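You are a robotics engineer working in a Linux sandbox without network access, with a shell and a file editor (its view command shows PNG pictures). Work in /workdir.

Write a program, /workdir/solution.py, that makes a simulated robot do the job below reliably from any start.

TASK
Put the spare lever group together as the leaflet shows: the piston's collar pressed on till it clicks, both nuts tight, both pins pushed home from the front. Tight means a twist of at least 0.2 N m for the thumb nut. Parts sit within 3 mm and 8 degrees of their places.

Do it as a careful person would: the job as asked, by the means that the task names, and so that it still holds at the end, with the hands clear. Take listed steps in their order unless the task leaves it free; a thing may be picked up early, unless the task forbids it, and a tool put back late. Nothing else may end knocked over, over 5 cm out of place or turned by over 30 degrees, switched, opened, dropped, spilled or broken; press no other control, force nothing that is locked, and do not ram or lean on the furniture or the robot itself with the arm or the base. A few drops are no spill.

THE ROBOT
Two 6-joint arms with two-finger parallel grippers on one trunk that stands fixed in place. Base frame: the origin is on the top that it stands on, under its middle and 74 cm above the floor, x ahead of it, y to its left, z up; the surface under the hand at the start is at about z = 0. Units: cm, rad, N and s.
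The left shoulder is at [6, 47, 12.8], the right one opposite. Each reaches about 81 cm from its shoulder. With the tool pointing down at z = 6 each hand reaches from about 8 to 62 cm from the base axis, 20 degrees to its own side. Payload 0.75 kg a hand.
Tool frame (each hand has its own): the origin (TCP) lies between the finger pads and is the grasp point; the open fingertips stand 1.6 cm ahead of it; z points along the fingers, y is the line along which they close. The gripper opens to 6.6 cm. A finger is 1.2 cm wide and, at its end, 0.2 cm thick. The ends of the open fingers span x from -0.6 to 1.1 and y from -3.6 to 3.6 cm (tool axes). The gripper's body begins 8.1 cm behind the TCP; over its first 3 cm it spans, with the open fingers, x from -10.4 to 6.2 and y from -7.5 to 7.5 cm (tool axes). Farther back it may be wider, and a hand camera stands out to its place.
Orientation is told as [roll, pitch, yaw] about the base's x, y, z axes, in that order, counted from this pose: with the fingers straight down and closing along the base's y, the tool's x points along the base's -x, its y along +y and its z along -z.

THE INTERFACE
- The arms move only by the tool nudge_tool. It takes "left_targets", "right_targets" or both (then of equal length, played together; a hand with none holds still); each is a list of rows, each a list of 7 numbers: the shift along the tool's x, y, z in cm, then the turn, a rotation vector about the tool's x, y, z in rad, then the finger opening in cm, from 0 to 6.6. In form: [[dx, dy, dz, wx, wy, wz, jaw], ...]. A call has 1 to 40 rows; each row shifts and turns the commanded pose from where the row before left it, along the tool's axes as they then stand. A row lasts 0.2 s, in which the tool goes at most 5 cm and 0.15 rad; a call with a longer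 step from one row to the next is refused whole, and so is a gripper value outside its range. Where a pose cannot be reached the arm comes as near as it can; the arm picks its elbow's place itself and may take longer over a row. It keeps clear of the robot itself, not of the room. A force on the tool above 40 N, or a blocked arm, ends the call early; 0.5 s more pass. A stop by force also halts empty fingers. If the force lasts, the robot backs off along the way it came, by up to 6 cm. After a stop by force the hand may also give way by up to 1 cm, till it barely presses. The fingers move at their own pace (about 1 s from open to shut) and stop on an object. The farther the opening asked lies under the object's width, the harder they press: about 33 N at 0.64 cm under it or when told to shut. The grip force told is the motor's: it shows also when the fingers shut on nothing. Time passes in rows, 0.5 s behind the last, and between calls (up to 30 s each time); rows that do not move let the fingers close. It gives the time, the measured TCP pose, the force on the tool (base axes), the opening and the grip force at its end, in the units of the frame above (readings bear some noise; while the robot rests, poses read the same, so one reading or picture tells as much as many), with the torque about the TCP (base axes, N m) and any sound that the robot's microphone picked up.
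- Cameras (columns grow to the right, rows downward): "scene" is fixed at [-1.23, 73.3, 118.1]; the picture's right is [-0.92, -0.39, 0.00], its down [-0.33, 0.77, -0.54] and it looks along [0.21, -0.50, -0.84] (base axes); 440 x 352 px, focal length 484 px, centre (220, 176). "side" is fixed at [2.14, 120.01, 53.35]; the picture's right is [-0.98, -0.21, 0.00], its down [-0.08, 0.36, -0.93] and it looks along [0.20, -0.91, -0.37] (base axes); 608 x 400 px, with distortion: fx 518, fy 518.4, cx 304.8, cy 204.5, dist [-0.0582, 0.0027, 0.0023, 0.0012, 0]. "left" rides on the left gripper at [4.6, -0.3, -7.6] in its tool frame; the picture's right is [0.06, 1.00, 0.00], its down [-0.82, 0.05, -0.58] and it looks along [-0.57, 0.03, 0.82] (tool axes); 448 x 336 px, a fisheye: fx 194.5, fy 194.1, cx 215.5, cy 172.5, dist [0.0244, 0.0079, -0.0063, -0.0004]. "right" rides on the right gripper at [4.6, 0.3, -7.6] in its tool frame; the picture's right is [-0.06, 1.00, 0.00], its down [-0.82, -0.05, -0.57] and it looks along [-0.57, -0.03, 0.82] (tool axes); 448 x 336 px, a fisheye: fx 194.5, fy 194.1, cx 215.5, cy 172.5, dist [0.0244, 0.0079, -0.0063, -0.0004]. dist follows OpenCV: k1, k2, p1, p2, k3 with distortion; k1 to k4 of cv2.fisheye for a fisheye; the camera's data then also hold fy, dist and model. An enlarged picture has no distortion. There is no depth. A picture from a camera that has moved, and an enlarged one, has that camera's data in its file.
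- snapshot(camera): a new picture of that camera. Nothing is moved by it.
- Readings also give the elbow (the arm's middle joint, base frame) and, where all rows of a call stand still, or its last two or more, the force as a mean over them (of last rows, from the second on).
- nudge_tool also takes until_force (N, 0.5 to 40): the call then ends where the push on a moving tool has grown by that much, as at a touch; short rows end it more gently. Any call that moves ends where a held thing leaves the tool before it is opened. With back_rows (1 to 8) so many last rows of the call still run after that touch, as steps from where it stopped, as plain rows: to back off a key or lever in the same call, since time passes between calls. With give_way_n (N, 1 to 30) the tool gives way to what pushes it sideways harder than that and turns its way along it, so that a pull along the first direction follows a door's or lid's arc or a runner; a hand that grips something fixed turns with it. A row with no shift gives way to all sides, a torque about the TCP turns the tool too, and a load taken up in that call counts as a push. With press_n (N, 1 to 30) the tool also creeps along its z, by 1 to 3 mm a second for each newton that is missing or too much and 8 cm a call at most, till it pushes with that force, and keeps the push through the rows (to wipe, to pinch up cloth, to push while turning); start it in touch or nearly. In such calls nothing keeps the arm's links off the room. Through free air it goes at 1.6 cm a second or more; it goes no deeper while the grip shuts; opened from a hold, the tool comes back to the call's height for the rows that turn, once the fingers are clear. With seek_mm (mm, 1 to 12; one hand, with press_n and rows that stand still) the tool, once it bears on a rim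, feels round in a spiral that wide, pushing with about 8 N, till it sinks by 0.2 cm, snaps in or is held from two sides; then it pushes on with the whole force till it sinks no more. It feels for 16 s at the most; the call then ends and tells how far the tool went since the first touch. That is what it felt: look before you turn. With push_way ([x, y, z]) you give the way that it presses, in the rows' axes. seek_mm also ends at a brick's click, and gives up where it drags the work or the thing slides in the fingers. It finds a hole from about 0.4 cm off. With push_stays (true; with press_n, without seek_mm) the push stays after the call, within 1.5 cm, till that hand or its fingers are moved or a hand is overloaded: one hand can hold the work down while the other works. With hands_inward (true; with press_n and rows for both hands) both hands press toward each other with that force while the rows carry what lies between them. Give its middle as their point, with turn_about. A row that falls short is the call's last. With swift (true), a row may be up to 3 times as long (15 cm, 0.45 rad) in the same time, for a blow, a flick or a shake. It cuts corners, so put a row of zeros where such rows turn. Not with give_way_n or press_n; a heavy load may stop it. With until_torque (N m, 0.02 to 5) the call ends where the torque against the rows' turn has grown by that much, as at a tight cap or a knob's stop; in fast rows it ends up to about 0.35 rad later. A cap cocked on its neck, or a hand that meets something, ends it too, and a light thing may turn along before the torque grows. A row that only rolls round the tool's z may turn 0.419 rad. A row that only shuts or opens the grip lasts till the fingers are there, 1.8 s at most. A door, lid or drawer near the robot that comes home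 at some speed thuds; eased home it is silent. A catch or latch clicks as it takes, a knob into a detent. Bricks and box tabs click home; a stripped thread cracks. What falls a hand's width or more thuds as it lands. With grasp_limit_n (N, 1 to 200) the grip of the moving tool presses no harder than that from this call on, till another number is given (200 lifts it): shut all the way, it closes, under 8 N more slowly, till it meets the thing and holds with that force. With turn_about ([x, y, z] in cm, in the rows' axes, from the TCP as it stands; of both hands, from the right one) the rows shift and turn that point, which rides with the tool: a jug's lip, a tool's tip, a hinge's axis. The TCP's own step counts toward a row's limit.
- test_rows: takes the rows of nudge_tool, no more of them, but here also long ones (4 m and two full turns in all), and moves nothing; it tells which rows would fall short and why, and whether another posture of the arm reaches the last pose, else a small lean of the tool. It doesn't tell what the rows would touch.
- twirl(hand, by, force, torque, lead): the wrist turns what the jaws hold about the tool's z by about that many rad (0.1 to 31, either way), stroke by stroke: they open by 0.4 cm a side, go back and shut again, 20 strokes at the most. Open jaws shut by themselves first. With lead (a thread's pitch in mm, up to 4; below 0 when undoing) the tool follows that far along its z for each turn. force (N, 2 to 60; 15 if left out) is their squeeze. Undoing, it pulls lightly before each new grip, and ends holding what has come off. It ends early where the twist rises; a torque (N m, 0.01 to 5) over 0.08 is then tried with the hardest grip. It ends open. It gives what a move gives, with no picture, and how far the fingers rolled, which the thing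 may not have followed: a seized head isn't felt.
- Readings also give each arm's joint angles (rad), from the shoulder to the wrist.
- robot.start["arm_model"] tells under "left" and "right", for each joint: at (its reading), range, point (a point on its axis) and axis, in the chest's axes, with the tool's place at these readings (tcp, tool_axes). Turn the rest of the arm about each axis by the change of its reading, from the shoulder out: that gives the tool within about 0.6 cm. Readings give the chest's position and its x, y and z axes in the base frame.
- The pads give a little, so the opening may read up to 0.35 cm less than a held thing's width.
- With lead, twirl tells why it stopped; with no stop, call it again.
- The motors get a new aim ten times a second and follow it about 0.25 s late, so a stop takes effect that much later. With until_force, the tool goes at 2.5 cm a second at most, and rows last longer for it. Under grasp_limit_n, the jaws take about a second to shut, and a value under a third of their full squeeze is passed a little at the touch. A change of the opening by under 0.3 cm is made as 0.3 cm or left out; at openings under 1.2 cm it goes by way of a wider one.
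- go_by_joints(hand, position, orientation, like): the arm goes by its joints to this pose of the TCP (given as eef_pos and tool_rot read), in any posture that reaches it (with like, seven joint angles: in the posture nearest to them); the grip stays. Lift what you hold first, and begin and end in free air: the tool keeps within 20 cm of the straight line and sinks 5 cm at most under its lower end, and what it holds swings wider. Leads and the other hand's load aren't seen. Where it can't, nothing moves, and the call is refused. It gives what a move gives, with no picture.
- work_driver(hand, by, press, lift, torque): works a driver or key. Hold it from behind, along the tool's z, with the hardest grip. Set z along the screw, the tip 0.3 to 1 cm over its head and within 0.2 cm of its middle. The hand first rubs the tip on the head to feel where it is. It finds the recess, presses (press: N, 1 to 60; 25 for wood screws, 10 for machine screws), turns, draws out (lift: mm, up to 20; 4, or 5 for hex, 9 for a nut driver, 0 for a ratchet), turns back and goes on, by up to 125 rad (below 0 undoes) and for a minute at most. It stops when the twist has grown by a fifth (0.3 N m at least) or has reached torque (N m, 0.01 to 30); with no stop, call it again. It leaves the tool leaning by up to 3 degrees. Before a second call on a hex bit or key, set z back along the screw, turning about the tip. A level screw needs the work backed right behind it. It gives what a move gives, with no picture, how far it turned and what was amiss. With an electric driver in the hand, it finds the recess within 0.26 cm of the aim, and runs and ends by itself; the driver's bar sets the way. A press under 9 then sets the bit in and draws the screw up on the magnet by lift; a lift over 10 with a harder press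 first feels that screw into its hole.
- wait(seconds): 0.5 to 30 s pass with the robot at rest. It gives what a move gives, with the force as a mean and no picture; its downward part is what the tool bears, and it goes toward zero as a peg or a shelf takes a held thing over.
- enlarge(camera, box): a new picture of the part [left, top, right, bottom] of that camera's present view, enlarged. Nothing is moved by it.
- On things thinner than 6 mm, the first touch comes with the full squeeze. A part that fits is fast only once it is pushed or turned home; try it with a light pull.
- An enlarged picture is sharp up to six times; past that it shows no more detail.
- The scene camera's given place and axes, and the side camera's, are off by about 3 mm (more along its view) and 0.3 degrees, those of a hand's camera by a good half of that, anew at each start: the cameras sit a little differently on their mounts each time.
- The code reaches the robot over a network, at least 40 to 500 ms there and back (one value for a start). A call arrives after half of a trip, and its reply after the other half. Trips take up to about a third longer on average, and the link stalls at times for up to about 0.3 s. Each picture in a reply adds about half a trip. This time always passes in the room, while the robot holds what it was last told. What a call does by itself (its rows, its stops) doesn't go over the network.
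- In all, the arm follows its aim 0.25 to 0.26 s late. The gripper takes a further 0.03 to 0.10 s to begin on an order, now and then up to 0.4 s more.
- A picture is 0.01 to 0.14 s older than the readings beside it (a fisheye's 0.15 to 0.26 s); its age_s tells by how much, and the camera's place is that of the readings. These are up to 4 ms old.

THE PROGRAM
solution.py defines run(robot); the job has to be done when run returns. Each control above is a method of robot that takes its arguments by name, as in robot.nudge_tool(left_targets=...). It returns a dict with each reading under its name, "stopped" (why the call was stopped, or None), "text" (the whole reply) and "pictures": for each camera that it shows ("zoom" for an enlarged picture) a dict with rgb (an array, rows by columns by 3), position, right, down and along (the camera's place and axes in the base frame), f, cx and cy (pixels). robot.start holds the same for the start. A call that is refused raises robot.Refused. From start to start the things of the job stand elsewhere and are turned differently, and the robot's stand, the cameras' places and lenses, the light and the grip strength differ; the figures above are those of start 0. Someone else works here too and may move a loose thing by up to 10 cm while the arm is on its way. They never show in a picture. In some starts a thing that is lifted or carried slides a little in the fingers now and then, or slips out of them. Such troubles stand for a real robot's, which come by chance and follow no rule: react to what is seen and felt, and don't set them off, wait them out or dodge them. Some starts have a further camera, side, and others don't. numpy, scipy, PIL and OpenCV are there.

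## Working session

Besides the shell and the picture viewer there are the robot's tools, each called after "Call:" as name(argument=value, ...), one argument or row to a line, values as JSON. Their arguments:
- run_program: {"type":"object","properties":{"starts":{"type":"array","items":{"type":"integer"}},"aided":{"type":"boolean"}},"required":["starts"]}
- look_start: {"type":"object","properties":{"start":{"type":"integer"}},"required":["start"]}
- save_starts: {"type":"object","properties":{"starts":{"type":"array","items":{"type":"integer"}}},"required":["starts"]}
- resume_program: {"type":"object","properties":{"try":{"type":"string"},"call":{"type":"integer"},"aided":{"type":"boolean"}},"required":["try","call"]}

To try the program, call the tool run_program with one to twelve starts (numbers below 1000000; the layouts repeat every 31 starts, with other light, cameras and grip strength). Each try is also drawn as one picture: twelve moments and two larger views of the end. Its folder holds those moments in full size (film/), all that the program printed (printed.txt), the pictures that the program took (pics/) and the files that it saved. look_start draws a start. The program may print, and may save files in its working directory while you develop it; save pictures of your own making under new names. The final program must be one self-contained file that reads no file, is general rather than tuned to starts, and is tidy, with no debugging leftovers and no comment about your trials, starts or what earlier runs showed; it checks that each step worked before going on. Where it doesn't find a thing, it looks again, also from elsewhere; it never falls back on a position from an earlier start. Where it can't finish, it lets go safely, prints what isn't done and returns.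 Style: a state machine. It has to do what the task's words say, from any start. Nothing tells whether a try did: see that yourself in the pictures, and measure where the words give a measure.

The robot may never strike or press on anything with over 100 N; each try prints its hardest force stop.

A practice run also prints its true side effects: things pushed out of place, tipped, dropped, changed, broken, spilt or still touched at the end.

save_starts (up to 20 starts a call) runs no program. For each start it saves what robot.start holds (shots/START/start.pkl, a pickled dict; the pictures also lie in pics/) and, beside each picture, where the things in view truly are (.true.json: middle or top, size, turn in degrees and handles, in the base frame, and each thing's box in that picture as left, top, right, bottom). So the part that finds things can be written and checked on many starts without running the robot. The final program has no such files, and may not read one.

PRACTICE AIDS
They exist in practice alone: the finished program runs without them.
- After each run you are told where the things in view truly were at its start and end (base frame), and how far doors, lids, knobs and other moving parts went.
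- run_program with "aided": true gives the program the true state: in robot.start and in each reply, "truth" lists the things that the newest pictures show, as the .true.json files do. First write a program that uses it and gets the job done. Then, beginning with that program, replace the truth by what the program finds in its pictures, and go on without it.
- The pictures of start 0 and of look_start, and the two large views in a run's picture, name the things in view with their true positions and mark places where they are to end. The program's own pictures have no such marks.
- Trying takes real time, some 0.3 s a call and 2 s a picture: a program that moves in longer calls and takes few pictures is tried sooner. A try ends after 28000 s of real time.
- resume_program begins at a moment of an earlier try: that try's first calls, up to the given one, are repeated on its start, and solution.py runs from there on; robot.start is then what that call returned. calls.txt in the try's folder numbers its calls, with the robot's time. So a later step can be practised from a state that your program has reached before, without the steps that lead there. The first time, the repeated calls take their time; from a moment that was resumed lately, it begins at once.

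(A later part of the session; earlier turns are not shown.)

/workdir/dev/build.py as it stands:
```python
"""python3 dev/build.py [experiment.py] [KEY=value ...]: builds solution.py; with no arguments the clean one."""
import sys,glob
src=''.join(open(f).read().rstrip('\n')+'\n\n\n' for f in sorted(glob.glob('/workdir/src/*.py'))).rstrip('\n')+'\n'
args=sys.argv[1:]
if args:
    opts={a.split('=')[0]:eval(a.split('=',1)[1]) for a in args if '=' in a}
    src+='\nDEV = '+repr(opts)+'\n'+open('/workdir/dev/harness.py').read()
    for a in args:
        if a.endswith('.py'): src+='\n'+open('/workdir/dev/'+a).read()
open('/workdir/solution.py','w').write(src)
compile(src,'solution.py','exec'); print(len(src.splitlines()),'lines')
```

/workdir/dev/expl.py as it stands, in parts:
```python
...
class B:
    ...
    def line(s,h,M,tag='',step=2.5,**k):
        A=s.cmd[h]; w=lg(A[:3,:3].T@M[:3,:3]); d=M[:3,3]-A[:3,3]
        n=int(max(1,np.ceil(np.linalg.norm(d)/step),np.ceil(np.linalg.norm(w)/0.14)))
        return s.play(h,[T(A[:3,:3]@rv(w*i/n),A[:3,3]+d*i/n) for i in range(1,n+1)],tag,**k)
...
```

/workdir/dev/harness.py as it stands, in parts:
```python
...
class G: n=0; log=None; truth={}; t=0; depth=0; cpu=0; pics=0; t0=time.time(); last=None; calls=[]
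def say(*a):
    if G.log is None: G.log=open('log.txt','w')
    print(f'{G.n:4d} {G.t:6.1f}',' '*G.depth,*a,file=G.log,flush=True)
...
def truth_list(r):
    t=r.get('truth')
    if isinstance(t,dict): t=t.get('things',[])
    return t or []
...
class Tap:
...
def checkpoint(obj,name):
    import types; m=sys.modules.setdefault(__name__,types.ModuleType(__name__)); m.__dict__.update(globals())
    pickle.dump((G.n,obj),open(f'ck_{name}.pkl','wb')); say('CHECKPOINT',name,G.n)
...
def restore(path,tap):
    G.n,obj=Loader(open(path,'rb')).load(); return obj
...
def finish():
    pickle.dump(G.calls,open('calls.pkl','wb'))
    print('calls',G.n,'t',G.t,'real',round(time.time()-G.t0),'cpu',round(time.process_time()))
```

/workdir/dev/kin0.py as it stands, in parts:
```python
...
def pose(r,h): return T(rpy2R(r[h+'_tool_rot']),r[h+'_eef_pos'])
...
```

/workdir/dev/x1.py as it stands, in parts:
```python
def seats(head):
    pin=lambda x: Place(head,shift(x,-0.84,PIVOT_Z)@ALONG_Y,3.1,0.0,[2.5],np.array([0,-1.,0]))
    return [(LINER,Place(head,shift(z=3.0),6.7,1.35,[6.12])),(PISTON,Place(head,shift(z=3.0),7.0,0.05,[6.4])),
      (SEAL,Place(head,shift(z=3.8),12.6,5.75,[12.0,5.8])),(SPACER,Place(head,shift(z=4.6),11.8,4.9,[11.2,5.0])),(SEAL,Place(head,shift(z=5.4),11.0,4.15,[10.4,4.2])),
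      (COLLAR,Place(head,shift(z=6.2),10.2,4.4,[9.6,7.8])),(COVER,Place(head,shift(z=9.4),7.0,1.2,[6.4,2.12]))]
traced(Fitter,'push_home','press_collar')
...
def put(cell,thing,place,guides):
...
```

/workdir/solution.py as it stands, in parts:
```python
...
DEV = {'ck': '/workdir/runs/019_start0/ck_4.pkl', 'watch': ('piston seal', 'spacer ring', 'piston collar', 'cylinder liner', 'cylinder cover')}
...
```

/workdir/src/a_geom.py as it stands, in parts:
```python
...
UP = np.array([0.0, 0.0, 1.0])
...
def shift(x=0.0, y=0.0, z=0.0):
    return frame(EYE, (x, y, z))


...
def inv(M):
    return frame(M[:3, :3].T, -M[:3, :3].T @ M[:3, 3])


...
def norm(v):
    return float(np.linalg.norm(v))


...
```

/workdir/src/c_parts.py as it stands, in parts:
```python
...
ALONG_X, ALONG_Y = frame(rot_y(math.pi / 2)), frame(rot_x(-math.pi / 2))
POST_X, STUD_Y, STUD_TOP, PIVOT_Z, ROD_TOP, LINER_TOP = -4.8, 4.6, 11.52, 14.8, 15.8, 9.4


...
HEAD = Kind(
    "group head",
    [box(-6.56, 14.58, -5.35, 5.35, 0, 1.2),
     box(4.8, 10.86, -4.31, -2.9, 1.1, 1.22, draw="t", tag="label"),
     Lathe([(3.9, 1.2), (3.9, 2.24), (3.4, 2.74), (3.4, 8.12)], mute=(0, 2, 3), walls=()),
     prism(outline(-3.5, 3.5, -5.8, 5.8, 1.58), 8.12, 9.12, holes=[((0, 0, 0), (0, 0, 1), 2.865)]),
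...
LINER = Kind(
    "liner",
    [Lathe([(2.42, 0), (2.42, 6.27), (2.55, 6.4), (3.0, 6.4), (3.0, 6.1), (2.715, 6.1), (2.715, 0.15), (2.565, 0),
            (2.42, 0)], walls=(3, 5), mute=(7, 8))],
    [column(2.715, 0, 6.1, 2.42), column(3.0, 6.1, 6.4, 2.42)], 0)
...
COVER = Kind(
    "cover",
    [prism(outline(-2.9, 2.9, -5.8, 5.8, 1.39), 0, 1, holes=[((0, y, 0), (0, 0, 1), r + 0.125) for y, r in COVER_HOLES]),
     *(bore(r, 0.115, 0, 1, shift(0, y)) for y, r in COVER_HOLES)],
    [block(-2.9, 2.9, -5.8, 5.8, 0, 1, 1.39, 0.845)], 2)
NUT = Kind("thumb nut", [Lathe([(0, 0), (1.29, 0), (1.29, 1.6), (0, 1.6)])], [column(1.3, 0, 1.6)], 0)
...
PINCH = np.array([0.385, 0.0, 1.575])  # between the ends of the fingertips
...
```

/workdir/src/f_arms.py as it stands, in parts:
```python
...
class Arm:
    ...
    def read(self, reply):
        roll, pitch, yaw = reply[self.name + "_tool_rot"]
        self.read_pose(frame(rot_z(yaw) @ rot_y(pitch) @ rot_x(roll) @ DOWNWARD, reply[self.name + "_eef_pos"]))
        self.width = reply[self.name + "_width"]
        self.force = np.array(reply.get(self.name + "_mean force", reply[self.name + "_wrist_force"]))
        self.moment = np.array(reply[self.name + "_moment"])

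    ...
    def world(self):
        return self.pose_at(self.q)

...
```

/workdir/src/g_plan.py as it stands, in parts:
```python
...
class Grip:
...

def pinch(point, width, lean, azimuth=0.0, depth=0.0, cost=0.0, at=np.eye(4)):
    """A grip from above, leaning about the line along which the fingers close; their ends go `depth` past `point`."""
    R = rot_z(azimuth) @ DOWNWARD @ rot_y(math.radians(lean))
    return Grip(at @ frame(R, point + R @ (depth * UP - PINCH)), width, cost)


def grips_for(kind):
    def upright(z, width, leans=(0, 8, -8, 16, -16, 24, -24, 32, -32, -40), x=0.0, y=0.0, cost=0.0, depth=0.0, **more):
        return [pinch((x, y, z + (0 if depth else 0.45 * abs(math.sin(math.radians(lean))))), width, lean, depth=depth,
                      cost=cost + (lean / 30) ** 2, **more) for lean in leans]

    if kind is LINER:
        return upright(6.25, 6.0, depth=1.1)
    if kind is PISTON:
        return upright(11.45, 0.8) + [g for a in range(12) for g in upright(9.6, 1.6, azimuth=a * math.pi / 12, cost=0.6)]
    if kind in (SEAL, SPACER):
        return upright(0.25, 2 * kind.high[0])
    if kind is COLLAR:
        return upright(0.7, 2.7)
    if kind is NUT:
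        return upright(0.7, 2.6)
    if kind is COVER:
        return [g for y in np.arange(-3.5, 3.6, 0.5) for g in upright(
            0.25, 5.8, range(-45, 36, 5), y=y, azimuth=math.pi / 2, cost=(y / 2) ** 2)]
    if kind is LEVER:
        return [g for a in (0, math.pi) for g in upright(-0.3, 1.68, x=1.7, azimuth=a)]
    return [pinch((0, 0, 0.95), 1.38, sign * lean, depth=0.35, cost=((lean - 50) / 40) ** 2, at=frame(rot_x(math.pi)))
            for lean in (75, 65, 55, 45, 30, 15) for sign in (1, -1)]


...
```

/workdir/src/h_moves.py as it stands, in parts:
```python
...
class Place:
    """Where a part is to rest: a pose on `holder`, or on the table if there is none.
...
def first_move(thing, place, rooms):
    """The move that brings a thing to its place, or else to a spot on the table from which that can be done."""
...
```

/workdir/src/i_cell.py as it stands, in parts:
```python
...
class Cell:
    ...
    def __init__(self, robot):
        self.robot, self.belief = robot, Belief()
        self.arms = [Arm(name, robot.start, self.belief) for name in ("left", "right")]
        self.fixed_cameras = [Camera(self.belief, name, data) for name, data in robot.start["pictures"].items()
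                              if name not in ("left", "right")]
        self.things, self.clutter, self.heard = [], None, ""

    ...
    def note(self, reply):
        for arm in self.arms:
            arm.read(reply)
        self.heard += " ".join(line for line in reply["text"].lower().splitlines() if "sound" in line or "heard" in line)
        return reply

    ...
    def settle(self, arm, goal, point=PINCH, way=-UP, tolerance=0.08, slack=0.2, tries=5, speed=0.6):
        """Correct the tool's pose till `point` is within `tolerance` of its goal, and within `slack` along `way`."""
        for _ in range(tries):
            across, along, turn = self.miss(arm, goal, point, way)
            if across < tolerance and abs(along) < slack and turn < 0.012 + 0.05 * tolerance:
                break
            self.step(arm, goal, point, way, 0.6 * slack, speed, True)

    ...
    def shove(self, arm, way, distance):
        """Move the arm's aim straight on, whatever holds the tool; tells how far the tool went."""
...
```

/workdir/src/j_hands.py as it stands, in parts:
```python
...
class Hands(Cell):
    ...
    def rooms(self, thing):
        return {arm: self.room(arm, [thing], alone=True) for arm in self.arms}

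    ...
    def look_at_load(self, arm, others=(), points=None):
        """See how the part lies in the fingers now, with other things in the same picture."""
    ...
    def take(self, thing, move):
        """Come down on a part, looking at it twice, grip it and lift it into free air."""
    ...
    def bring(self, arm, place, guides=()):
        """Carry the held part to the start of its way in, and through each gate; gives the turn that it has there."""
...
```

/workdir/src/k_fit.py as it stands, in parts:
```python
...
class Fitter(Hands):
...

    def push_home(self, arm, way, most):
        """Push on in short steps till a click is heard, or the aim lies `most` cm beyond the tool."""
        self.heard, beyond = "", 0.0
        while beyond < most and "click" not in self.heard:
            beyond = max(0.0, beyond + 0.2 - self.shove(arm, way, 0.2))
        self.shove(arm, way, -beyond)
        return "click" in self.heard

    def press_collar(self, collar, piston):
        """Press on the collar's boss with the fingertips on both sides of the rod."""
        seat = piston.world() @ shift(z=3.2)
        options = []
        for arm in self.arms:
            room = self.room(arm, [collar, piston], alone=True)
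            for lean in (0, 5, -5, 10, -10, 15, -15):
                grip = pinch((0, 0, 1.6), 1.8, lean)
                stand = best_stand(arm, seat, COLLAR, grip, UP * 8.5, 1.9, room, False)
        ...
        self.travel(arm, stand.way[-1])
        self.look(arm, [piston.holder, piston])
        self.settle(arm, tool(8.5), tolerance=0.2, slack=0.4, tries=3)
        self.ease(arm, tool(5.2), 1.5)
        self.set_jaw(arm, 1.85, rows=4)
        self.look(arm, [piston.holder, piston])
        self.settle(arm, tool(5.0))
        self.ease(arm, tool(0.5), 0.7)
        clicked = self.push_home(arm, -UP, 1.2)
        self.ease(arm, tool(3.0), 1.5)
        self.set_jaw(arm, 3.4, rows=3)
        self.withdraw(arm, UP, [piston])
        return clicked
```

```bash
cd /workdir; cut -c1-260 runs/023_start0/log.txt | sed -n '/grasp_limit/,/CHECKPOINT 5/p' | grep -v settled | sed 's/(6.4, 0), //; s/, (2.3, 0)//; s/ M \[[^]]*\]//'
```

```text
 190  255.1   . nudge l 1 {'grasp_limit_n': 200} pos [34.7  25.18  2.28] F [-1.9  1.6  6. ] w 2.55 32.5  [(8.4, 42), (6.6, 14), (0.8, 0)]
 191  256.6   . nudge l 4  pos [34.67 25.18  5.33] F [ 1.3 -0.3 -6.5] w 2.55 33.0  [(8.4, 42), (6.6, 14), (3.8, 0)]
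 192  256.6     see collar OK score 0.68 n 841 chi 0.4 off [-0.02  0.08 -0.02] [-0.   0.1  0. ] sd 0.14 err [ 0.22 -0.16 -0.  ] tilt 0.1/0 yaw -36.9/-51.0 cpu 0.2
 192  256.6  bring(left,_,_)
 192  256.6   park(right)
 192  256.6   travel(left,_)
 193  259.0    . nudge l 7  pos [34.65 25.21 17.31] F [ 0.8  0.8 -5.7] w 2.55 32.9  [(8.4, 42), (6.6, 14), (15.4, 0)]
 194  263.3    . nudge l 18  pos [27.12  1.78 19.69] F [-6.1 11.8 -6.1] w 2.55 33.6  [(8.4, 42), (6.6, 14), (17.6, 1)]
 195  263.3     see collar OK score 0.75 n 482 chi 32.4 off [-0.   -0.23  0.33] [-0.1  0.1  0.1] sd 0.07 err [ 0.1  -0.07  0.27] tilt 0.5/1 yaw -76.5/-91.0 cpu 0.2
 195  263.3     see group head OK score 0.74 n 428 chi 4.0 off [ 0.01  0.16 -0.11] [-0.3  0.  -0. ] sd 0.13 err [ 0.11 -0.07  0.05] tilt 0.1/0 yaw 88.5/89.0 cpu 0.2
 195  263.3     see piston REJECTED score 0.39 n 78 chi 3.6 off [-0.01  0.05  0.04] [-0.3  0.2  0.1] sd 0.05 err [ 0.1  -0.05  0.06] tilt 0.3/0 yaw -91.4/-91.0 cpu 0.1
 196  265.0   . nudge l 2  pos [27.1   1.87 18.79] F [  7.4 -14.7   3.3] w 2.55 33.3  [(8.4, 42), (6.6, 14), (16.8, 1)]
 197  266.0   . nudge l 2  pos [27.14  1.88 19.15] F [ 1.1  0.  -5.8] w 2.55 32.7  [(8.4, 42), (6.6, 14), (17.1, 1)]
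 198  266.0     see collar OK score 0.74 n 463 chi 0.6 off [ 0.   -0.03  0.04] [-0.   0.1  0. ] sd 0.07 err [ 0.05 -0.06 -0.  ] tilt 0.8/1 yaw -76.5/-91.0 cpu 0.1
 198  266.0     see group head OK score 0.73 n 428 chi 1.0 off [ 0.03  0.02 -0.01] [-0.1 -0.  -0. ] sd 0.06 err [ 0.11 -0.07  0.05] tilt 0.1/0 yaw 88.5/89.0 cpu 0.1
 198  266.0     see piston OK score 0.44 n 78 chi 6.8 off [0.01 0.07 0.03] [0.1 0.3 0.3] sd 0.05 err [ 0.1  -0.06  0.06] tilt 0.3/0 yaw -91.4/-91.0 cpu 0.1
 199  267.4   . nudge l 2  pos [26.96  1.9  19.21] F [  6.2 -14.2   4.1] w 2.55 32.6  [(8.4, 42), (6.6, 14), (17.2, 0)]
 200  268.5   . nudge l 2  pos [27.02  1.96 19.24] F [-0.7  1.8 -2.6] w 2.55 32.7  [(8.4, 42), (6.6, 14), (17.2, 1)]
 200  268.5   ease(left,_,1.20,_)
 201  269.5    . nudge l 2  pos [27.03  1.97 18.22] F [  5.9 -14.4   3.4] w 2.55 32.8  [(8.4, 42), (6.6, 14), (16.2, 1)]
 202  270.5    . nudge l 2  pos [27.04  1.92 18.05] F [-5.3 10.5 -3.4] w 2.55 33.5  [(8.4, 42), (6.6, 14), (16.0, 1)]
 202  270.5    -> -0.01
 202  270.5   ease(left,_,1.00,_)
 203  271.6    . nudge l 2  pos [27.02  1.96 17.23] F [  7.3 -14.1   2.6] w 2.55 33.0  [(8.4, 42), (6.6, 14), (15.2, 1)]
 203  271.6    -> -0.18
 204  271.6     see collar OK score 0.73 n 400 chi 0.0 off [-0.   -0.01 -0.  ] [0.2 0.  0. ] sd 0.07 err [ 0.08  0.   -0.  ] tilt 0.8/1 yaw -76.7/-91.0 cpu 0.1
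 204  271.6     see group head OK score 0.71 n 411 chi 0.2 off [-0.02 -0.01  0.  ] [-0. -0.  0.] sd 0.05 err [ 0.11 -0.07  0.05] tilt 0.1/0 yaw 88.5/89.0 cpu 0.1
 204  271.6     see piston OK score 0.48 n 94 chi 11.8 off [0.02 0.07 0.06] [-0.6  0.3  0.2] sd 0.04 err [ 0.1  -0.06  0.05] tilt 0.2/0 yaw -91.4/-91.0 cpu 0.1
 205  273.1   . nudge l 2  pos [27.    1.95 17.27] F [-0.2  2.  -2. ] w 2.55 32.4  [(8.4, 42), (6.6, 14), (15.2, 1)]
 206  274.1   . nudge l 2  pos [27.03  1.91 17.3 ] F [ 0.3 -1.9 -4.1] w 2.55 33.0  [(8.4, 42), (6.6, 14), (15.3, 1)]
 206  274.1   ease(left,_,1.20,_)
 207  275.1    . nudge l 2  pos [26.98  1.87 16.47] F [  5.  -12.9   2.6] w 2.55 33.5  [(8.4, 42), (6.6, 14), (14.4, 1)]
 208  276.1    . nudge l 2  pos [27.    1.83 16.28] F [  5.7 -12.7   1.1] w 2.55 32.8  [(8.4, 42), (6.6, 14), (14.2, 1)]
 208  276.1    -> 0.02
 208  276.1   ease(left,_,0.80,_)
 209  277.2    . nudge l 2  pos [27.01  1.8  15.6 ] F [ 4.1 -6.3  2.8] w 2.55 32.5  [(8.4, 42), (6.6, 13), (13.5, 1)]
 210  278.2    . nudge l 2  pos [26.95  1.86 14.86] F [ 0.3 -1.5  2.5] w 2.55 32.9  [(8.4, 42), (6.5, 13), (12.8, 1)]
 211  279.2    . nudge l 2  pos [26.97  1.8  14.31] F [ 0.6 -0.6  3.2] w 2.55 33.4  [(8.4, 42), (6.5, 13), (12.3, 1)]
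 212  280.2    . nudge l 2  pos [26.95  1.85 13.49] F [ 0.  -1.   2.9] w 2.55 33.2  [(8.4, 42), (6.5, 13), (11.4, 1)]
 212  280.2    -> -0.02
 212  280.2  let_go(left,_,_,_)
 213  281.6   . nudge l 3 {'grasp_limit_n': 200} pos [26.95  1.86 13.45] F [-0.6  1.9  1.5] w 3.53 0.1  [(5.8, 0), (5.0, 0), (7.2, 0)]
 213  281.6   withdraw(left,_,_)
 214  283.5    . nudge l 6  pos [26.95  1.94 19.89] F [-5.2 11.7 -5.5] w 3.53 0.0  [(5.8, 0), (5.0, 0), (7.2, 0)]
 215  283.5    see group head OK score 0.75 n 510 chi 0.8 off [-0.01 -0.03 -0.03] [-0. -0. -0.] sd 0.07 err [ 0.11 -0.07  0.05] tilt 0.1/0 yaw 88.5/89.0 cpu 0.2
 215  283.5    see piston OK score 0.64 n 191 chi 1.3 off [-0.04 -0.02 -0.02] [-0.1  0.   0. ] sd 0.05 err [ 0.1  -0.07  0.06] tilt 0.2/0 yaw -91.4/-91.0 cpu 0.1
 215  283.5    see collar OK score 0.89 n 172 chi 1.4 off [ 0.06  0.11 -0.16] [ 0. -0. -0.] sd 0.25 err [ 0.03 -0.06  0.05] tilt 0.2/0 yaw -76.5/-94.0 cpu 0.0
 215  283.5  press_collar(collar,piston)
 215  283.5   park(right)
 216  285.6   . nudge l 3  pos [26.94  1.91 19.91] F [-4.9  9.7 -4.5] w 3.53 0.0  [(5.8, 0), (5.0, 0), (7.2, 0)]
 216  285.6   travel(left,_)
 217  287.0    . nudge l 4  pos [27.11  1.99 19.91] F [  5.6 -11.4   3.3] w 3.53 0.1  [(5.8, 0), (5.0, 0), (7.2, 0)]
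 218  287.0     see group head OK score 0.75 n 457 chi 0.5 off [ 0.   -0.04 -0.02] [0. 0. 0.] sd 0.07 err [ 0.11 -0.07  0.05] tilt 0.1/0 yaw 88.5/89.0 cpu 0.2
 218  287.0     see piston OK score 0.68 n 188 chi 2.0 off [-0.04 -0.03 -0.03] [-0.1 -0.  -0. ] sd 0.05 err [ 0.1  -0.07  0.06] tilt 0.2/0 yaw -91.4/-91.0 cpu 0.1
 219  288.4   . nudge l 2  pos [27.23  1.86 18.29] F [ 0.8 -1.3  3.2] w 3.53 0.0  [(5.8, 0), (5.0, 0), (7.2, 0)]
 219  288.4   ease(left,_,1.50)
 220  289.4    . nudge l 2  pos [27.19  1.92 16.68] F [ 3.  -7.1  3.1] w 3.53 0.2  [(5.8, 0), (5.0, 0), (7.2, 0)]
 221  290.5    . nudge l 2  pos [27.2   1.84 14.93] F [ 1.  -1.4  3.9] w 3.53 0.2  [(5.8, 0), (5.0, 0), (7.2, 0)]
 221  290.5    -> -0.09
 222  292.1   . nudge l 4  pos [27.19  1.85 14.87] F [-1.9  0.5  0.8] w 1.84 0.0  [(5.8, 0), (5.0, 0), (7.2, 0)]
 223  292.1     see group head OK score 0.77 n 228 chi 1.6 off [-0.01 -0.   -0.01] [ 0.1 -0.1  0.1] sd 0.06 err [ 0.12 -0.07  0.05] tilt 0.1/0 yaw 88.5/89.0 cpu 0.2
 223  292.1     see piston OK score 0.72 n 171 chi 1.8 off [-0.03 -0.03  0.  ] [-0.1  0.1 -0.1] sd 0.04 err [ 0.1  -0.06  0.05] tilt 0.2/0 yaw -91.4/-91.0 cpu 0.1
 224  293.5   . nudge l 2  pos [27.09  1.81 14.83] F [ 3.2 -7.8  1.9] w 1.84 0.1  [(5.8, 0), (5.0, 0), (7.2, 0)]
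 225  294.5   . nudge l 2  pos [27.15  1.86 14.67] F [ 3.4 -4.   0.8] w 1.84 0.0  [(5.8, 0), (5.0, 0), (7.2, 0)]
 225  294.5   ease(left,_,0.70)
 226  295.6    . nudge l 2  pos [27.12  1.91 14.11] F [ 1.  -1.7  3.7] w 1.84 0.1  [(5.8, 0), (5.0, 0), (7.2, 0)]
 227  296.6    . nudge l 2  pos [27.17  1.8  13.58] F [ 0.4 -1.3  3.9] w 1.84 0.0  [(5.8, 0), (5.0, 0), (7.2, 0)]
 228  297.6    . nudge l 2  pos [27.13  1.91 12.88] F [ 1.7 -4.3  2. ] w 1.84 0.0  [(5.8, 0), (5.0, 0), (7.2, 0)]
 229  298.6    . nudge l 2  pos [27.12  1.93 12.02] F [-2.1  2.8  1.7] w 1.84 0.0  [(5.8, 0), (5.0, 0), (7.2, 0)]
 230  299.6    . nudge l 2  pos [27.1   1.91 11.57] F [-0.1 -0.9  3.2] w 1.84 0.1  [(5.8, 0), (5.0, 0), (7.2, 0)]
 231  300.6    . nudge l 2  pos [27.17  1.82 11.02] F [ 1.  -1.   3.1] w 1.84 0.0  [(5.8, 0), (5.0, 0), (7.2, 0)]
 232  301.6    . nudge l 2  pos [27.12  1.91 10.28] F [ 0.3 -0.2  2. ] w 1.84 0.0  [(5.8, 0), (5.0, 0), (7.2, 0)]
 232  301.6    -> -0.03
 232  301.6   push_home(left,_,1.20)
 233  303.3    . nudge l 5  pos [27.12  1.9  10.09] F [ 0.6 -0.6  2.3] w 1.84 0.1  [(5.8, 0), (5.0, 0), (7.2, 0)]
 234  304.9    . nudge l 5  pos [27.11  1.9   9.92] F [ 2.  -0.6  3.3] w 1.84 0.1  [(5.8, 0), (5.0, 0), (7.2, 0)]
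 235  306.5    . nudge l 5  pos [27.12  1.88  9.87] F [ 0.8 -2.1  9.2] w 1.84 0.1  [(5.8, 0), (5.0, 0), (7.2, 0)]
 236  308.1    . nudge l 5  pos [27.13  1.87  9.86] F [ 2.4 -3.8 14.5] w 1.84 0.2  [(5.8, 0), (5.0, 0), (7.2, 0)]
 237  309.8    . nudge l 5  pos [27.13  1.86  9.85] F [-0.7  2.2 15.8] w 1.84 0.0  [(5.8, 0), (5.0, 0), (7.1, 0)]
 238  311.4    . nudge l 5  pos [27.13  1.85  9.85] F [ 0.2  0.8 17.6] w 1.84 0.4  [(5.8, 0), (5.0, 0), (7.1, 0)]
 239  313.0    . nudge l 5  pos [27.14  1.84  9.85] F [ 1.3  0.5 19.9] w 1.84 0.1  [(5.8, 0), (5.0, 0), (7.1, 0)]
 240  314.6    . nudge l 5  pos [27.16  1.83  9.86] F [-0.8  0.1 20.1] w 1.84 0.3  [(5.8, 0), (5.0, 0), (7.1, 0)]
 241  316.2    . nudge l 5  pos [27.17  1.78  9.85] F [-0.1 -0.5 21.5] w 1.84 0.3  [(5.8, 0), (5.0, 0), (7.1, 0)]
 242  318.9    . nudge l 10  pos [27.08  1.95  9.85] F [-3.7  7.4  2. ] w 1.84 0.1  [(5.8, 0), (5.0, 0), (7.2, 0)]
 242  318.9    -> False
 242  318.9   ease(left,_,1.50)
 243  319.9    . nudge l 2  pos [26.95  2.09 11.31] F [ 1.6 -1.1 -5. ] w 1.84 0.1  [(5.8, 0), (5.0, 0), (7.2, 0)]
 244  320.9    . nudge l 2  pos [27.12  1.9  12.78] F [-0.2 -0.2 -4.4] w 1.84 0.1  [(5.8, 0), (5.0, 0), (7.2, 0)]
 244  320.9    -> 0.03
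 245  322.3   . nudge l 3  pos [27.2   1.93 12.87] F [ 3.  -6.  -2.7] w 3.44 0.2  [(5.8, 0), (5.0, 0), (7.2, 0)]
 245  322.3   withdraw(left,_,_)
 246  324.3    . nudge l 7  pos [27.13  2.07 21.29] F [-5.9 10.9 -5.5] w 3.44 0.0  [(5.8, 0), (5.0, 0), (7.2, 0)]
 246  324.3   -> False
 246  324.3  CHECKPOINT 5 246
 256  345.1   . nudge r 1 {'grasp_limit_n': 200} pos [ 31.1  -17.68   4.05] F [ 0.7 -0.4  8.3] w 5.78 33.0  [(5.8, 0), (5.0, 0), (7.2, 0)]
 257  346.3   . nudge r 3  pos [ 30.96 -17.92   5.8 ] F [  0.3   0.1 -10.2] w 5.78 33.1  [(5.8, 0), (5.0, 0), (4.1, 2), (7.2, 0)]
 258  346.3     see cover OK score 0.80 n 438 chi 0.0 off [ 0.   -0.01  0.01] [ 0.2 -0.   0. ] sd 0.14 err [0.03 0.03 0.04] tilt 2.0/2 yaw -63.3/-63.0 cpu 0.2
 258  346.3  bring(right,_,_)
 258  346.3   park(left)
 258  346.3   travel(right,_)
 259  355.5    . nudge r 40  pos [25.02  1.07 24.49] F [ -2.6 -11.1  -8.7] w 5.78 33.4  [(5.8, 0), (5.0, 0), (23.2, 1), (7.2, 0)]
 260  356.7    . nudge r 3  pos [24.72  1.6  24.55] F [ -4.5 -16.  -12.7] w 5.78 32.8  [(5.8, 0), (5.0, 0), (23.3, 1), (7.2, 0)]
 261  358.1    . nudge r 4  pos [24.83  1.32 18.82] F [ 4.6 17.6 -0.5] w 5.78 33.1  [(5.8, 0), (5.0, 0), (17.6, 1), (7.2, 0)]
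 262  358.1     see cover OK score 0.85 n 423 chi 0.1 off [-0.    0.01  0.01] [-0.  -0.1 -0.1] sd 0.07 err [-0.14 -0.17  0.05] tilt 1.3/1 yaw 89.0/89.0 cpu 0.2
 262  358.1     see group head OK score 0.74 n 151 chi 4.3 off [ 0.08  0.2  -0.08] [ 0.2 -0.  -0.3] sd 0.23 err [ 0.05 -0.12  0.05] tilt 0.1/0 yaw 88.5/89.0 cpu 0.1
 262  358.1     see piston OK score 0.59 n 54 chi 7.3 off [ 0.08 -0.    0.02] [-0.1 -0.5 -0.1] sd 0.07 err [-0.09  0.07  0.05] tilt 0.2/0 yaw -91.3/-91.0 cpu 0.0
 263  359.6   . nudge r 2  pos [24.77  1.17 18.13] F [ 5.3 17.1 -0.6] w 5.78 32.9  [(5.8, 0), (5.0, 0), (16.9, 0), (7.2, 0)]
 264  359.6     see cover OK score 0.85 n 399 chi 0.0 off [ 0.  0. -0.] [-0. -0. -0.] sd 0.07 err [-0.04 -0.07 -0.04] tilt 0.3/0 yaw 88.6/89.0 cpu 0.1
 264  359.6     see group head OK score 0.72 n 160 chi 1.4 off [-0.03  0.03  0.03] [ 0.   0.1 -0. ] sd 0.07 err [ 0.03 -0.13  0.05] tilt 0.1/0 yaw 88.6/89.0 cpu 0.1
 264  359.6     see piston OK score 0.55 n 55 chi 4.9 off [0.06 0.   0.01] [-0.  -0.3 -0.1] sd 0.06 err [-0.09  0.06  0.05] tilt 0.2/0 yaw -91.2/-91.0 cpu 0.0
 265  361.1   . nudge r 2  pos [24.76  1.36 17.82] F [ 2.8 13.9 -1.1] w 5.78 32.7  [(5.8, 0), (5.0, 0), (16.6, 1), (7.2, 0)]
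 266  362.1   . nudge r 2  pos [24.72  1.15 18.  ] F [ 0.2 -2.2 -9. ] w 5.78 33.5  [(5.8, 0), (5.0, 0), (16.8, 0), (7.2, 0)]
 267  363.1   . nudge r 2  pos [24.77  1.23 18.08] F [-1.4 -3.7 -7.1] w 5.78 33.2  [(5.8, 0), (5.0, 0), (16.9, 1), (7.2, 0)]
 267  363.1   ease(right,_,1.20,_)
 268  364.2    . nudge r 2  pos [24.81  1.35 17.14] F [ 2.1  8.5 -1.6] w 5.78 32.9  [(5.8, 0), (5.0, 0), (15.9, 1), (7.2, 0)]
 269  365.2    . nudge r 2  pos [24.78  1.23 16.98] F [ 4.5 14.9 -1.8] w 5.78 32.2  [(5.8, 0), (5.0, 0), (15.8, 0), (7.2, 0)]
 269  365.2    -> 0.04
 269  365.2   ease(right,_,1.00,_)
 270  366.2    . nudge r 2  pos [24.78  1.23 16.02] F [ 2.6  9.8 -1.4] w 5.78 33.2  [(5.8, 0), (5.0, 0), (14.8, 1), (7.2, 0)]
 271  367.2    . nudge r 2  pos [24.83  1.24 15.04] F [ 1.8  8.2 -1.8] w 5.78 32.7  [(5.8, 0), (5.0, 0), (13.8, 1), (7.2, 0)]
 272  368.2    . nudge r 2  pos [24.81  1.17 14.  ] F [ 2.1  8.9 -1.5] w 5.78 32.9  [(5.8, 0), (5.0, 0), (12.8, 1), (7.2, 0)]
 273  369.2    . nudge r 2  pos [24.8   1.16 13.97] F [-0.7 -0.2 -7.6] w 5.78 33.2  [(5.8, 0), (5.0, 0), (12.7, 1), (7.2, 0)]
 274  370.2    . nudge r 2  pos [24.8   1.15 13.98] F [ 2.3  1.5 -5.6] w 5.78 33.1  [(5.8, 0), (5.0, 0), (12.7, 1), (7.2, 0)]
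 274  370.2    -> 0.14
 275  370.2     see cover OK score 0.84 n 319 chi 0.1 off [-0.   -0.01 -0.  ] [-0.3  0.1  0. ] sd 0.07 err [ 0.   -0.08  0.01] tilt 1.2/1 yaw 88.8/89.0 cpu 0.1
 275  370.2     see group head OK score 0.68 n 159 chi 5.9 off [-0.09 -0.04  0.09] [-0.  -0.2 -0. ] sd 0.07 err [ 0.   -0.14  0.05] tilt 0.1/0 yaw 88.7/89.0 cpu 0.1
 275  370.2     see piston OK score 0.61 n 50 chi 2.8 off [ 0.04 -0.01  0.01] [ 0.  -0.3 -0.1] sd 0.05 err [-0.    0.05  0.04] tilt 0.2/0 yaw -91.1/-91.0 cpu 0.1
 276  371.8   . nudge r 2  pos [24.84  1.14 13.7 ] F [ 3.9 10.1 -2.4] w 5.78 33.2  [(5.8, 0), (5.0, 0), (12.4, 1), (7.2, 0)]
 277  372.8   . nudge r 2  pos [24.79  1.09 13.68] F [-1.2 -2.5 -8.2] w 5.78 32.7  [(5.8, 1), (5.0, 1), (12.4, 1), (7.2, 1)]
 278  373.8   . nudge r 2  pos [24.75  1.07 13.47] F [ 3.  11.4 -2.1] w 5.78 32.6  [(5.8, 1), (5.0, 1), (12.2, 1), (7.2, 1)]
 279  374.9   . nudge r 2  pos [24.75  1.1  13.37] F [ 4.2 12.2 -1.6] w 5.78 32.8  [(5.8, 1), (5.0, 1), (12.1, 1), (7.2, 1)]
 280  375.9   . nudge r 2  pos [24.76  1.1  13.37] F [ 2.9 11.1 -1.2] w 5.78 32.6  [(5.8, 1), (5.0, 1), (12.1, 1), (7.2, 1)]
 280  375.9   ease(right,_,1.20,_)
 281  376.9    . nudge r 2  pos [24.84  1.24 12.81] F [ 3.3 14.8  1.9] w 5.78 32.5  [(5.8, 0), (5.0, 0), (11.4, 6), (7.2, 0)]
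 282  377.9    . nudge r 2  pos [24.84  1.23 12.81] F [ 6.1 17.7 -1.7] w 5.78 33.1  [(5.8, 0), (5.0, 0), (11.4, 6), (7.2, 0)]
 283  378.9    . nudge r 2  pos [24.83  1.23 12.82] F [  3.4   5.7 -11.7] w 5.78 33.3  [(5.8, 0), (5.0, 0), (11.4, 6), (7.2, 0)]
 283  378.9    -> 0.21
 283  378.9   ease(right,_,0.80,_)
 284  380.0    . nudge r 2  pos [24.84  1.23 12.81] F [ 4.3 16.3  1.4] w 5.78 32.4  [(5.8, 0), (5.0, 0), (11.4, 6), (7.2, 0)]
 284  380.0    -> 0.50
 284  380.0  let_go(right,_,_,_)
 285  381.4   . nudge r 3 {'grasp_limit_n': 200} pos [24.84  1.07 12.67] F [2.2 9.1 0.3] w 6.59 0.0  [(5.8, 0), (5.0, 0), (10.1, 0), (7.2, 0)]
 285  381.4   withdraw(right,_,_)
 286  383.2    . nudge r 6  pos [24.82  0.97 19.66] F [ -2.6 -11.4  -4.9] w 6.59 0.1  [(5.8, 0), (5.0, 0), (10.1, 0), (7.2, 0)]
 287  383.2    see group head OK score 0.72 n 447 chi 10.1 off [-0.08  0.05 -0.2 ] [ 0.1 -0.1 -0.1] sd 0.07 err [ 0.01 -0.14  0.05] tilt 0.1/0 yaw 88.7/89.0 cpu 0.2
 287  383.2    see piston OK score 0.73 n 87 chi 1.3 off [0.02 0.03 0.01] [ 0.1 -0.1 -0. ] sd 0.05 err [-0.   -0.05  0.05] tilt 0.2/0 yaw -91.2/-91.0 cpu 0.0
 287  383.2    see cover OK score 0.53 n 309 chi 1.8 off [ 0.04  0.06 -0.21] [-0.4  0.2  0.1] sd 0.29 err [ 0.02 -0.06  0.06] tilt 0.4/0 yaw 88.7/89.0 cpu 0.2
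 287  383.2  CHECKPOINT 6 287
```

```bash
cd /workdir; python3 - <<'E'
p='/workdir/src/k_fit.py'; s=open(p).read()
a=s.index('    def push_home('); b=s.index('    def press_collar(')
s=s[:a]+'''    def push_home(self, arm, way, most=36.0):
        """Push on in short steps till a click is heard or the force has reached `most`."""
        self.heard, beyond = "", 0.0
        while beyond < 4.5 and norm(arm.force) < most and "click" not in self.heard:
            step = 0.4 if 0.5 < beyond and norm(arm.force) < most - 10 else 0.25
            beyond = max(0.0, beyond + step - self.shove(arm, way, step))
        self.shove(arm, way, -beyond)
        return "click" in self.heard

'''+s[b:]
s=s.replace("self.push_home(arm, -UP, 1.2)","self.push_home(arm, -UP)")
open(p,'w').write(s)
p='/workdir/src/c_parts.py'; s=open(p).read()
s=s.replace("15.8, 9.4\n","15.8, 9.6\n")
open(p,'w').write(s)
p='/workdir/dev/x1.py'; s=open(p).read()
s=s.replace("(LINER,Place(head,shift(z=3.0),6.7,1.35,[6.12]))","(LINER,Place(head,shift(z=3.2),6.5,1.15,[5.92]))").replace("Place(head,shift(z=3.0),7.0,0.05,[6.4])","Place(head,shift(z=3.0),7.2,0.05,[6.6])")
s=s.replace("(COVER,Place(head,shift(z=9.4),7.0,1.2,[6.4,2.12]))","(COVER,Place(head,shift(z=9.6),6.8,1.2,[6.2,1.92]))")
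open(p,'w').write(s)
E
cat > dev/x5.py <<'E'
def run(robot):
    tap=Tap(robot)
    try:
        cell,W,done=restore(DEV['ck'],tap); cell.robot=tap; G.last=robot.start
        print(cell.press_collar(done[5],done[1])); checkpoint((cell,W,done),'5')
    except Exception:
        say(traceback.format_exc()); print(traceback.format_exc()[-400:])
    finish()
E
python3 dev/build.py x1.py x5.py "ck='/workdir/runs/023_start0/ck_5.pkl'" "watch=('piston collar',)"; head -3 runs/023_start0/calls.txt; tail -2 runs/023_start0/calls.txt
```

```text
1807 lines
1 1.4 s nudge_tool
2 1.5 s enlarge
3 3.5 s nudge_tool
286 383.2 s nudge_tool
287 383.3 s enlarge
```

Call:
resume_program(
  try="023_start0",
  call=246,
  aided=true,
)

```text
start 0: the program ran to its end; ended at 375 s after 35 calls; force stops 0; side effects: none; picture: runs/024_start0/film.png
truly, at the start (base frame, cm): spare group head middle [27.0, 6.0, 7.9], turned 89.0 degrees; cylinder liner middle [47.2, 15.1, 3.2], turned 58.0 degrees; piston middle [42.8, 34.7, 6.4], turned -104.0 degrees; piston seal middle [23.0, 31.2, 0.4], turned -112.0 degrees; piston seal middle [28.5, 39.6, 0.4], turned -136.0 degrees; spacer ring middle [39.2, 6.1, 0.4], turned 13.0 degrees; cylinder cover middle [29.2, -18.7, 2.3], turned -63.0 degrees; hand lever middle [42.4, -19.5, 3.9], turned -63.0 degrees; cross pin middle [36.0, -26.0, 3.4], turned -63.0 degrees; cross pin middle [38.2, -30.4, 3.4], turned -63.0 degrees; piston collar middle [34.5, 25.3, 0.8], turned -52.0 degrees; thumb nut middle [26.9, -29.9, 1.6], turned -63.0 degrees; thumb nut middle [31.8, -35.2, 1.6], turned 98.0 degrees; parts board middle [34.3, -23.4, 2.4], turned -63.0 degrees; lever group leaflet middle [64.3, 2.2, 13.3], turned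 -91.0 degrees; mill crank middle [41.6, 49.2, 16.3], turned -90.0 degrees
truly, at the end (base frame, cm): spare group head middle [27.0, 6.0, 7.9], turned 89.0 degrees; cylinder liner middle [27.0, 1.9, 6.4], turned 134.0 degrees; piston middle [27.1, 1.8, 9.4], turned -91.0 degrees; piston seal middle [27.0, 1.8, 5.8], turned 152.0 degrees; spacer ring middle [27.0, 1.8, 5.0], turned -59.0 degrees; cylinder cover middle [29.2, -18.7, 2.3], turned -63.0 degrees; hand lever middle [42.4, -19.5, 3.9], turned -63.0 degrees; cross pin middle [36.0, -26.0, 3.4], turned -63.0 degrees; cross pin middle [38.2, -30.4, 3.4], turned -63.0 degrees; piston collar middle [27.1, 1.8, 7.1], turned -82.0 degrees; thumb nut middle [26.9, -29.9, 1.6], turned -63.0 degrees; thumb nut middle [31.8, -35.2, 1.6], turned 98.0 degrees; parts board middle [34.3, -23.4, 2.4], turned -63.0 degrees; lever group leaflet middle [64.3, 2.2, 13.3], turned -91.0 degrees
False
calls 281 t 375.1 real 89 cpu 2
```

```bash
cd /workdir; cut -c1-260 runs/024_start0/log.txt | sed -n '/push_home/,$p' | grep -v settled
```

```text
 264  345.2   push_home(left,_)
 265  346.8    . nudge l 5  pos [26.96  1.7  10.13] F [-0.3 -1.1  3. ] M [0.19 0.04 0.02] w 1.84 0.0  [(7.2, 0)]
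 266  348.5    . nudge l 5  pos [26.97  1.7   9.91] F [ 0.7 -1.6  4.1] M [ 0.2   0.09 -0.01] w 1.84 0.1  [(7.2, 0)]
 267  350.1    . nudge l 5  pos [26.96  1.66  9.82] F [ 0.6 -2.   9. ] M [ 0.31  0.05 -0.01] w 1.84 0.1  [(7.2, 0)]
 268  351.7    . nudge l 5  pos [26.97  1.64  9.81] F [ 0.5 -2.2 12.8] M [ 0.32  0.02 -0.01] w 1.84 0.0  [(7.2, 0)]
 269  353.3    . nudge l 5  pos [26.96  1.62  9.8 ] F [ 0.9 -0.8 16.8] M [ 0.38  0.04 -0.04] w 1.84 0.0  [(7.1, 0)]
 270  355.2    . nudge l 6  pos [26.96  1.61  9.8 ] F [-0.4 -0.2 19. ] M [ 0.5   0.11 -0.02] w 1.84 0.1  [(7.1, 0)]
 271  357.0    . nudge l 6  pos [26.97  1.61  9.8 ] F [-1.9  5.5 21.4] M [ 0.58  0.18 -0.01] w 1.84 0.1  [(7.1, 0)]
 272  358.8    . nudge l 6  pos [27.01  1.58  9.8 ] F [-3.7  7.1 25.1] M [ 0.71  0.24 -0.02] w 1.98 4.4  [(7.1, 0)]
 273  360.6    . nudge l 6  pos [27.04  1.6   9.7 ] F [-1.7  4.9 30.2] M [ 0.82  0.41 -0.11] w 2.01 4.8 ['heard: snap'] [(7.0, 0)]
 274  362.2    . nudge l 5  pos [27.05  1.59  9.7 ] F [-3.1  7.6 33.6] M [ 0.9   0.42 -0.12] w 2.03 6.4  [(7.0, 0)]
 275  363.8    . nudge l 5  pos [27.06  1.59  9.71] F [-4.   9.5 33.6] M [ 0.95  0.41 -0.07] w 2.05 6.7  [(7.0, 0)]
 276  365.4    . nudge l 5  pos [27.07  1.58  9.71] F [-3.7  9.  37.6] M [ 1.01  0.46 -0.08] w 2.07 7.6  [(7.0, 0)]
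 277  369.6    . nudge l 18  pos [27.    1.64  9.71] F [-2.7  7.9  1.5] M [-0.22 -0.07 -0.01] w 1.84 0.0  [(7.1, 0)]
 277  369.6    -> False
 277  369.6   ease(left,_,1.50)
 278  370.6    . nudge l 2  pos [26.98  1.73 11.27] F [ 0.8 -0.1 -5.1] M [-0.19 -0.14 -0.04] w 1.84 0.1  [(7.1, 0)]
 279  371.7    . nudge l 2  pos [26.97  1.74 12.82] F [-0.5  0.8 -4.3] M [-0.23 -0.14 -0.01] w 1.84 0.0  [(7.1, 0)]
 279  371.7    -> 0.04
 280  373.1   . nudge l 3  pos [26.99  1.67 13.13] F [-0.6  0.2 -4.6] M [-0.18 -0.15 -0.01] w 3.44 0.2  [(7.1, 0)]
 280  373.1   withdraw(left,_,_)
 281  375.1    . nudge l 7  pos [27.08  1.58 21.56] F [-6.7 12.9 -6.6] M [-0.18 -0.15  0.02] w 3.44 0.1  [(7.1, 0)]
 281  375.1   -> False
 281  375.1  CHECKPOINT 5 281
```

```bash
cd /workdir; python3 - <<'E'
p='/workdir/src/k_fit.py'; s=open(p).read()
a=s.index('    def push_home('); b=s.index('    def press_collar(')
s=s[:a]+'''    def push_home(self, arm, way, most=37.0):
        """Push on in short steps till a snap is heard or the force has reached `most`."""
        self.snapped, beyond = False, 0.0
        while beyond < 4.5 and norm(arm.force) < most and not self.snapped:
            step = 0.4 if 0.5 < beyond and norm(arm.force) < most - 10 else 0.25
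            beyond = max(0.0, beyond + step - self.shove(arm, way, step))
        self.shove(arm, way, -beyond)
        return self.snapped

'''+s[b:]
open(p,'w').write(s)
p='/workdir/src/i_cell.py'; s=open(p).read()
s=s.replace('''self.things, self.clutter, self.heard = [], None, ""''','''self.things, self.clutter, self.snapped = [], None, False''')
s=s.replace('''        self.heard += " ".join(line for line in reply["text"].lower().splitlines() if "sound" in line or "heard" in line)
''','''        heard = " ".join(line for line in reply["text"].splitlines() if line.startswith("heard"))
        self.snapped |= "snap" in heard or "click" in heard
''')
open(p,'w').write(s)
p='/workdir/src/g_plan.py'; s=open(p).read()
s=s.replace('''def pinch(point, width, lean, azimuth=0.0, depth=0.0, cost=0.0, at=np.eye(4)):''','''def pinch(point, width, lean, azimuth=0.0, depth=0.0, cost=0.0, at=np.eye(4), ends=PINCH):''').replace("R @ (depth * UP - PINCH)","R @ (depth * UP - ends)")
s=s.replace("return upright(0.7, 2.6)","return upright(0.6, 2.6, ends=ON_ROLL_AXIS)")
s=s.replace("def grips_for(","ON_ROLL_AXIS = PINCH * (0, 0, 1)\n\n\ndef grips_for(")
open(p,'w').write(s)
E
cat > dev/x5.py <<'E'
def nuts(): return [(t['centre'],t['yaw'],t['tilt']) for t in truth_list(G.last) if t['name']=='thumb nut' and t['centre'][2]>5]
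def run(robot):
    tap=Tap(robot)
    try:
        cell,W,done=restore(DEV['ck'],tap); cell.robot=tap; G.last=robot.start; cell.snapped=False; head=W[HEAD][0]
        done[0].pose[2,3]=3.2
        kind,place=seats(head)[6]; thing=W[kind].pop(0); put(cell,thing,place,[head]+done[1:2]); done.append(thing); checkpoint((cell,W,done),'6')
        nut=W[NUT].pop(0); place=Place(head,shift(0,-STUD_Y,10.6),1.6,0.9,[])
        move=first_move(nut,place,cell.rooms(nut)); arm=move.arm; cell.take(nut,move)
        turn=cell.bring(arm,Place(head,shift(0,-STUD_Y,10.6),1.6,1.3,[]),[head,done[6]])
        cell.look_at_load(arm,[head,done[6]])
        tool=lambda z: place.world(z)@turn@inv(nut.pose)
        cell.settle(arm,tool(1.3),nut.pose[:3,3]); print(nuts()); done.append(nut); checkpoint((cell,W,done,turn,arm),'n')
        for i in range(6):
            print(round(cell.shove(arm,-UP,0.25),2),arm.force,nuts())
    except Exception:
        say(traceback.format_exc()); print(traceback.format_exc()[-400:])
    finish()
E
python3 dev/build.py x1.py x5.py "ck='/workdir/runs/024_start0/ck_5.pkl'" "watch=('cylinder cover','thumb nut')"
```

```text
1821 lines
```

Call:
resume_program(
  try="024_start0",
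  call=281,
  aided=true,
)

```text
start 0: the program ran to its end; ended at 476 s after 68 calls; force stops 0; side effects: lg nut0 is still touched; picture: runs/025_start0/film.png
truly, at the start (base frame, cm): spare group head middle [27.0, 6.0, 7.9], turned 89.0 degrees; cylinder liner middle [47.2, 15.1, 3.2], turned 58.0 degrees; piston middle [42.8, 34.7, 6.4], turned -104.0 degrees; piston seal middle [23.0, 31.2, 0.4], turned -112.0 degrees; piston seal middle [28.5, 39.6, 0.4], turned -136.0 degrees; spacer ring middle [39.2, 6.1, 0.4], turned 13.0 degrees; cylinder cover middle [29.2, -18.7, 2.3], turned -63.0 degrees; hand lever middle [42.4, -19.5, 3.9], turned -63.0 degrees; cross pin middle [36.0, -26.0, 3.4], turned -63.0 degrees; cross pin middle [38.2, -30.4, 3.4], turned -63.0 degrees; piston collar middle [34.5, 25.3, 0.8], turned -52.0 degrees; thumb nut middle [26.9, -29.9, 1.6], turned -63.0 degrees; thumb nut middle [31.8, -35.2, 1.6], turned 98.0 degrees; parts board middle [34.3, -23.4, 2.4], turned -63.0 degrees; lever group leaflet middle [64.3, 2.2, 13.3], turned -91.0 degrees; mill crank middle [41.6, 49.2, 16.3], turned -90.0 degrees
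truly, at the end (base frame, cm): spare group head middle [27.0, 5.9, 7.9], turned 89.0 degrees; cylinder liner middle [27.0, 1.9, 6.4], turned 134.0 degrees; piston middle [27.0, 1.7, 9.4], turned -89.0 degrees; piston seal middle [27.0, 1.8, 5.8], turned 153.0 degrees; cylinder cover middle [27.0, 1.7, 11.5], turned 92.0 degrees; hand lever middle [42.4, -19.5, 3.9], turned -63.0 degrees; cross pin middle [38.2, -30.4, 3.4], turned -63.0 degrees; piston collar middle [27.0, 1.8, 7.1], turned -81.0 degrees; thumb nut middle [31.5, 1.5, 12.4], turned -17.0 degrees; thumb nut middle [31.8, -35.2, 1.6], turned 98.0 degrees; mill crank middle [41.6, 49.2, 16.3], turned -90.0 degrees; crank nut middle [41.6, 53.4, 16.3], turned -90.0 degrees; parts board middle [34.3, -23.4, 2.4], turned -63.0 degrees; mill hopper middle [41.6, 53.4, 11.5], turned -90.0 degrees; worn cone burr middle [27.6, 46.4, 2.0], turned -90.0 degrees; ring burr middle [41.6, 53.4, 8.0], turned -90.0 degrees
[([31.5, 1.4, 13.3], -17.0, 2)]
0.03 [2.99 5.74 2.1 ] [([31.5, 1.5, 13.2], -17.0, 2)]
0.28 [4.53 7.71 2.63] [([31.5, 1.5, 13.0], -17.0, 2)]
0.16 [4.65 7.61 2.64] [([31.5, 1.5, 12.8], -17.0, 2)]
0.21 [4.63 7.42 3.03] [([31.5, 1.5, 12.6], -17.0, 2)]
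0.21 [4.93 7.23 5.08] [([31.5, 1.5, 12.4], -17.0, 2)]
0.01 [5.52 8.03 7.72] [([31.5, 1.5, 12.4], -17.0, 3)]
calls 349 t 475.6 real 110 cpu 6
```

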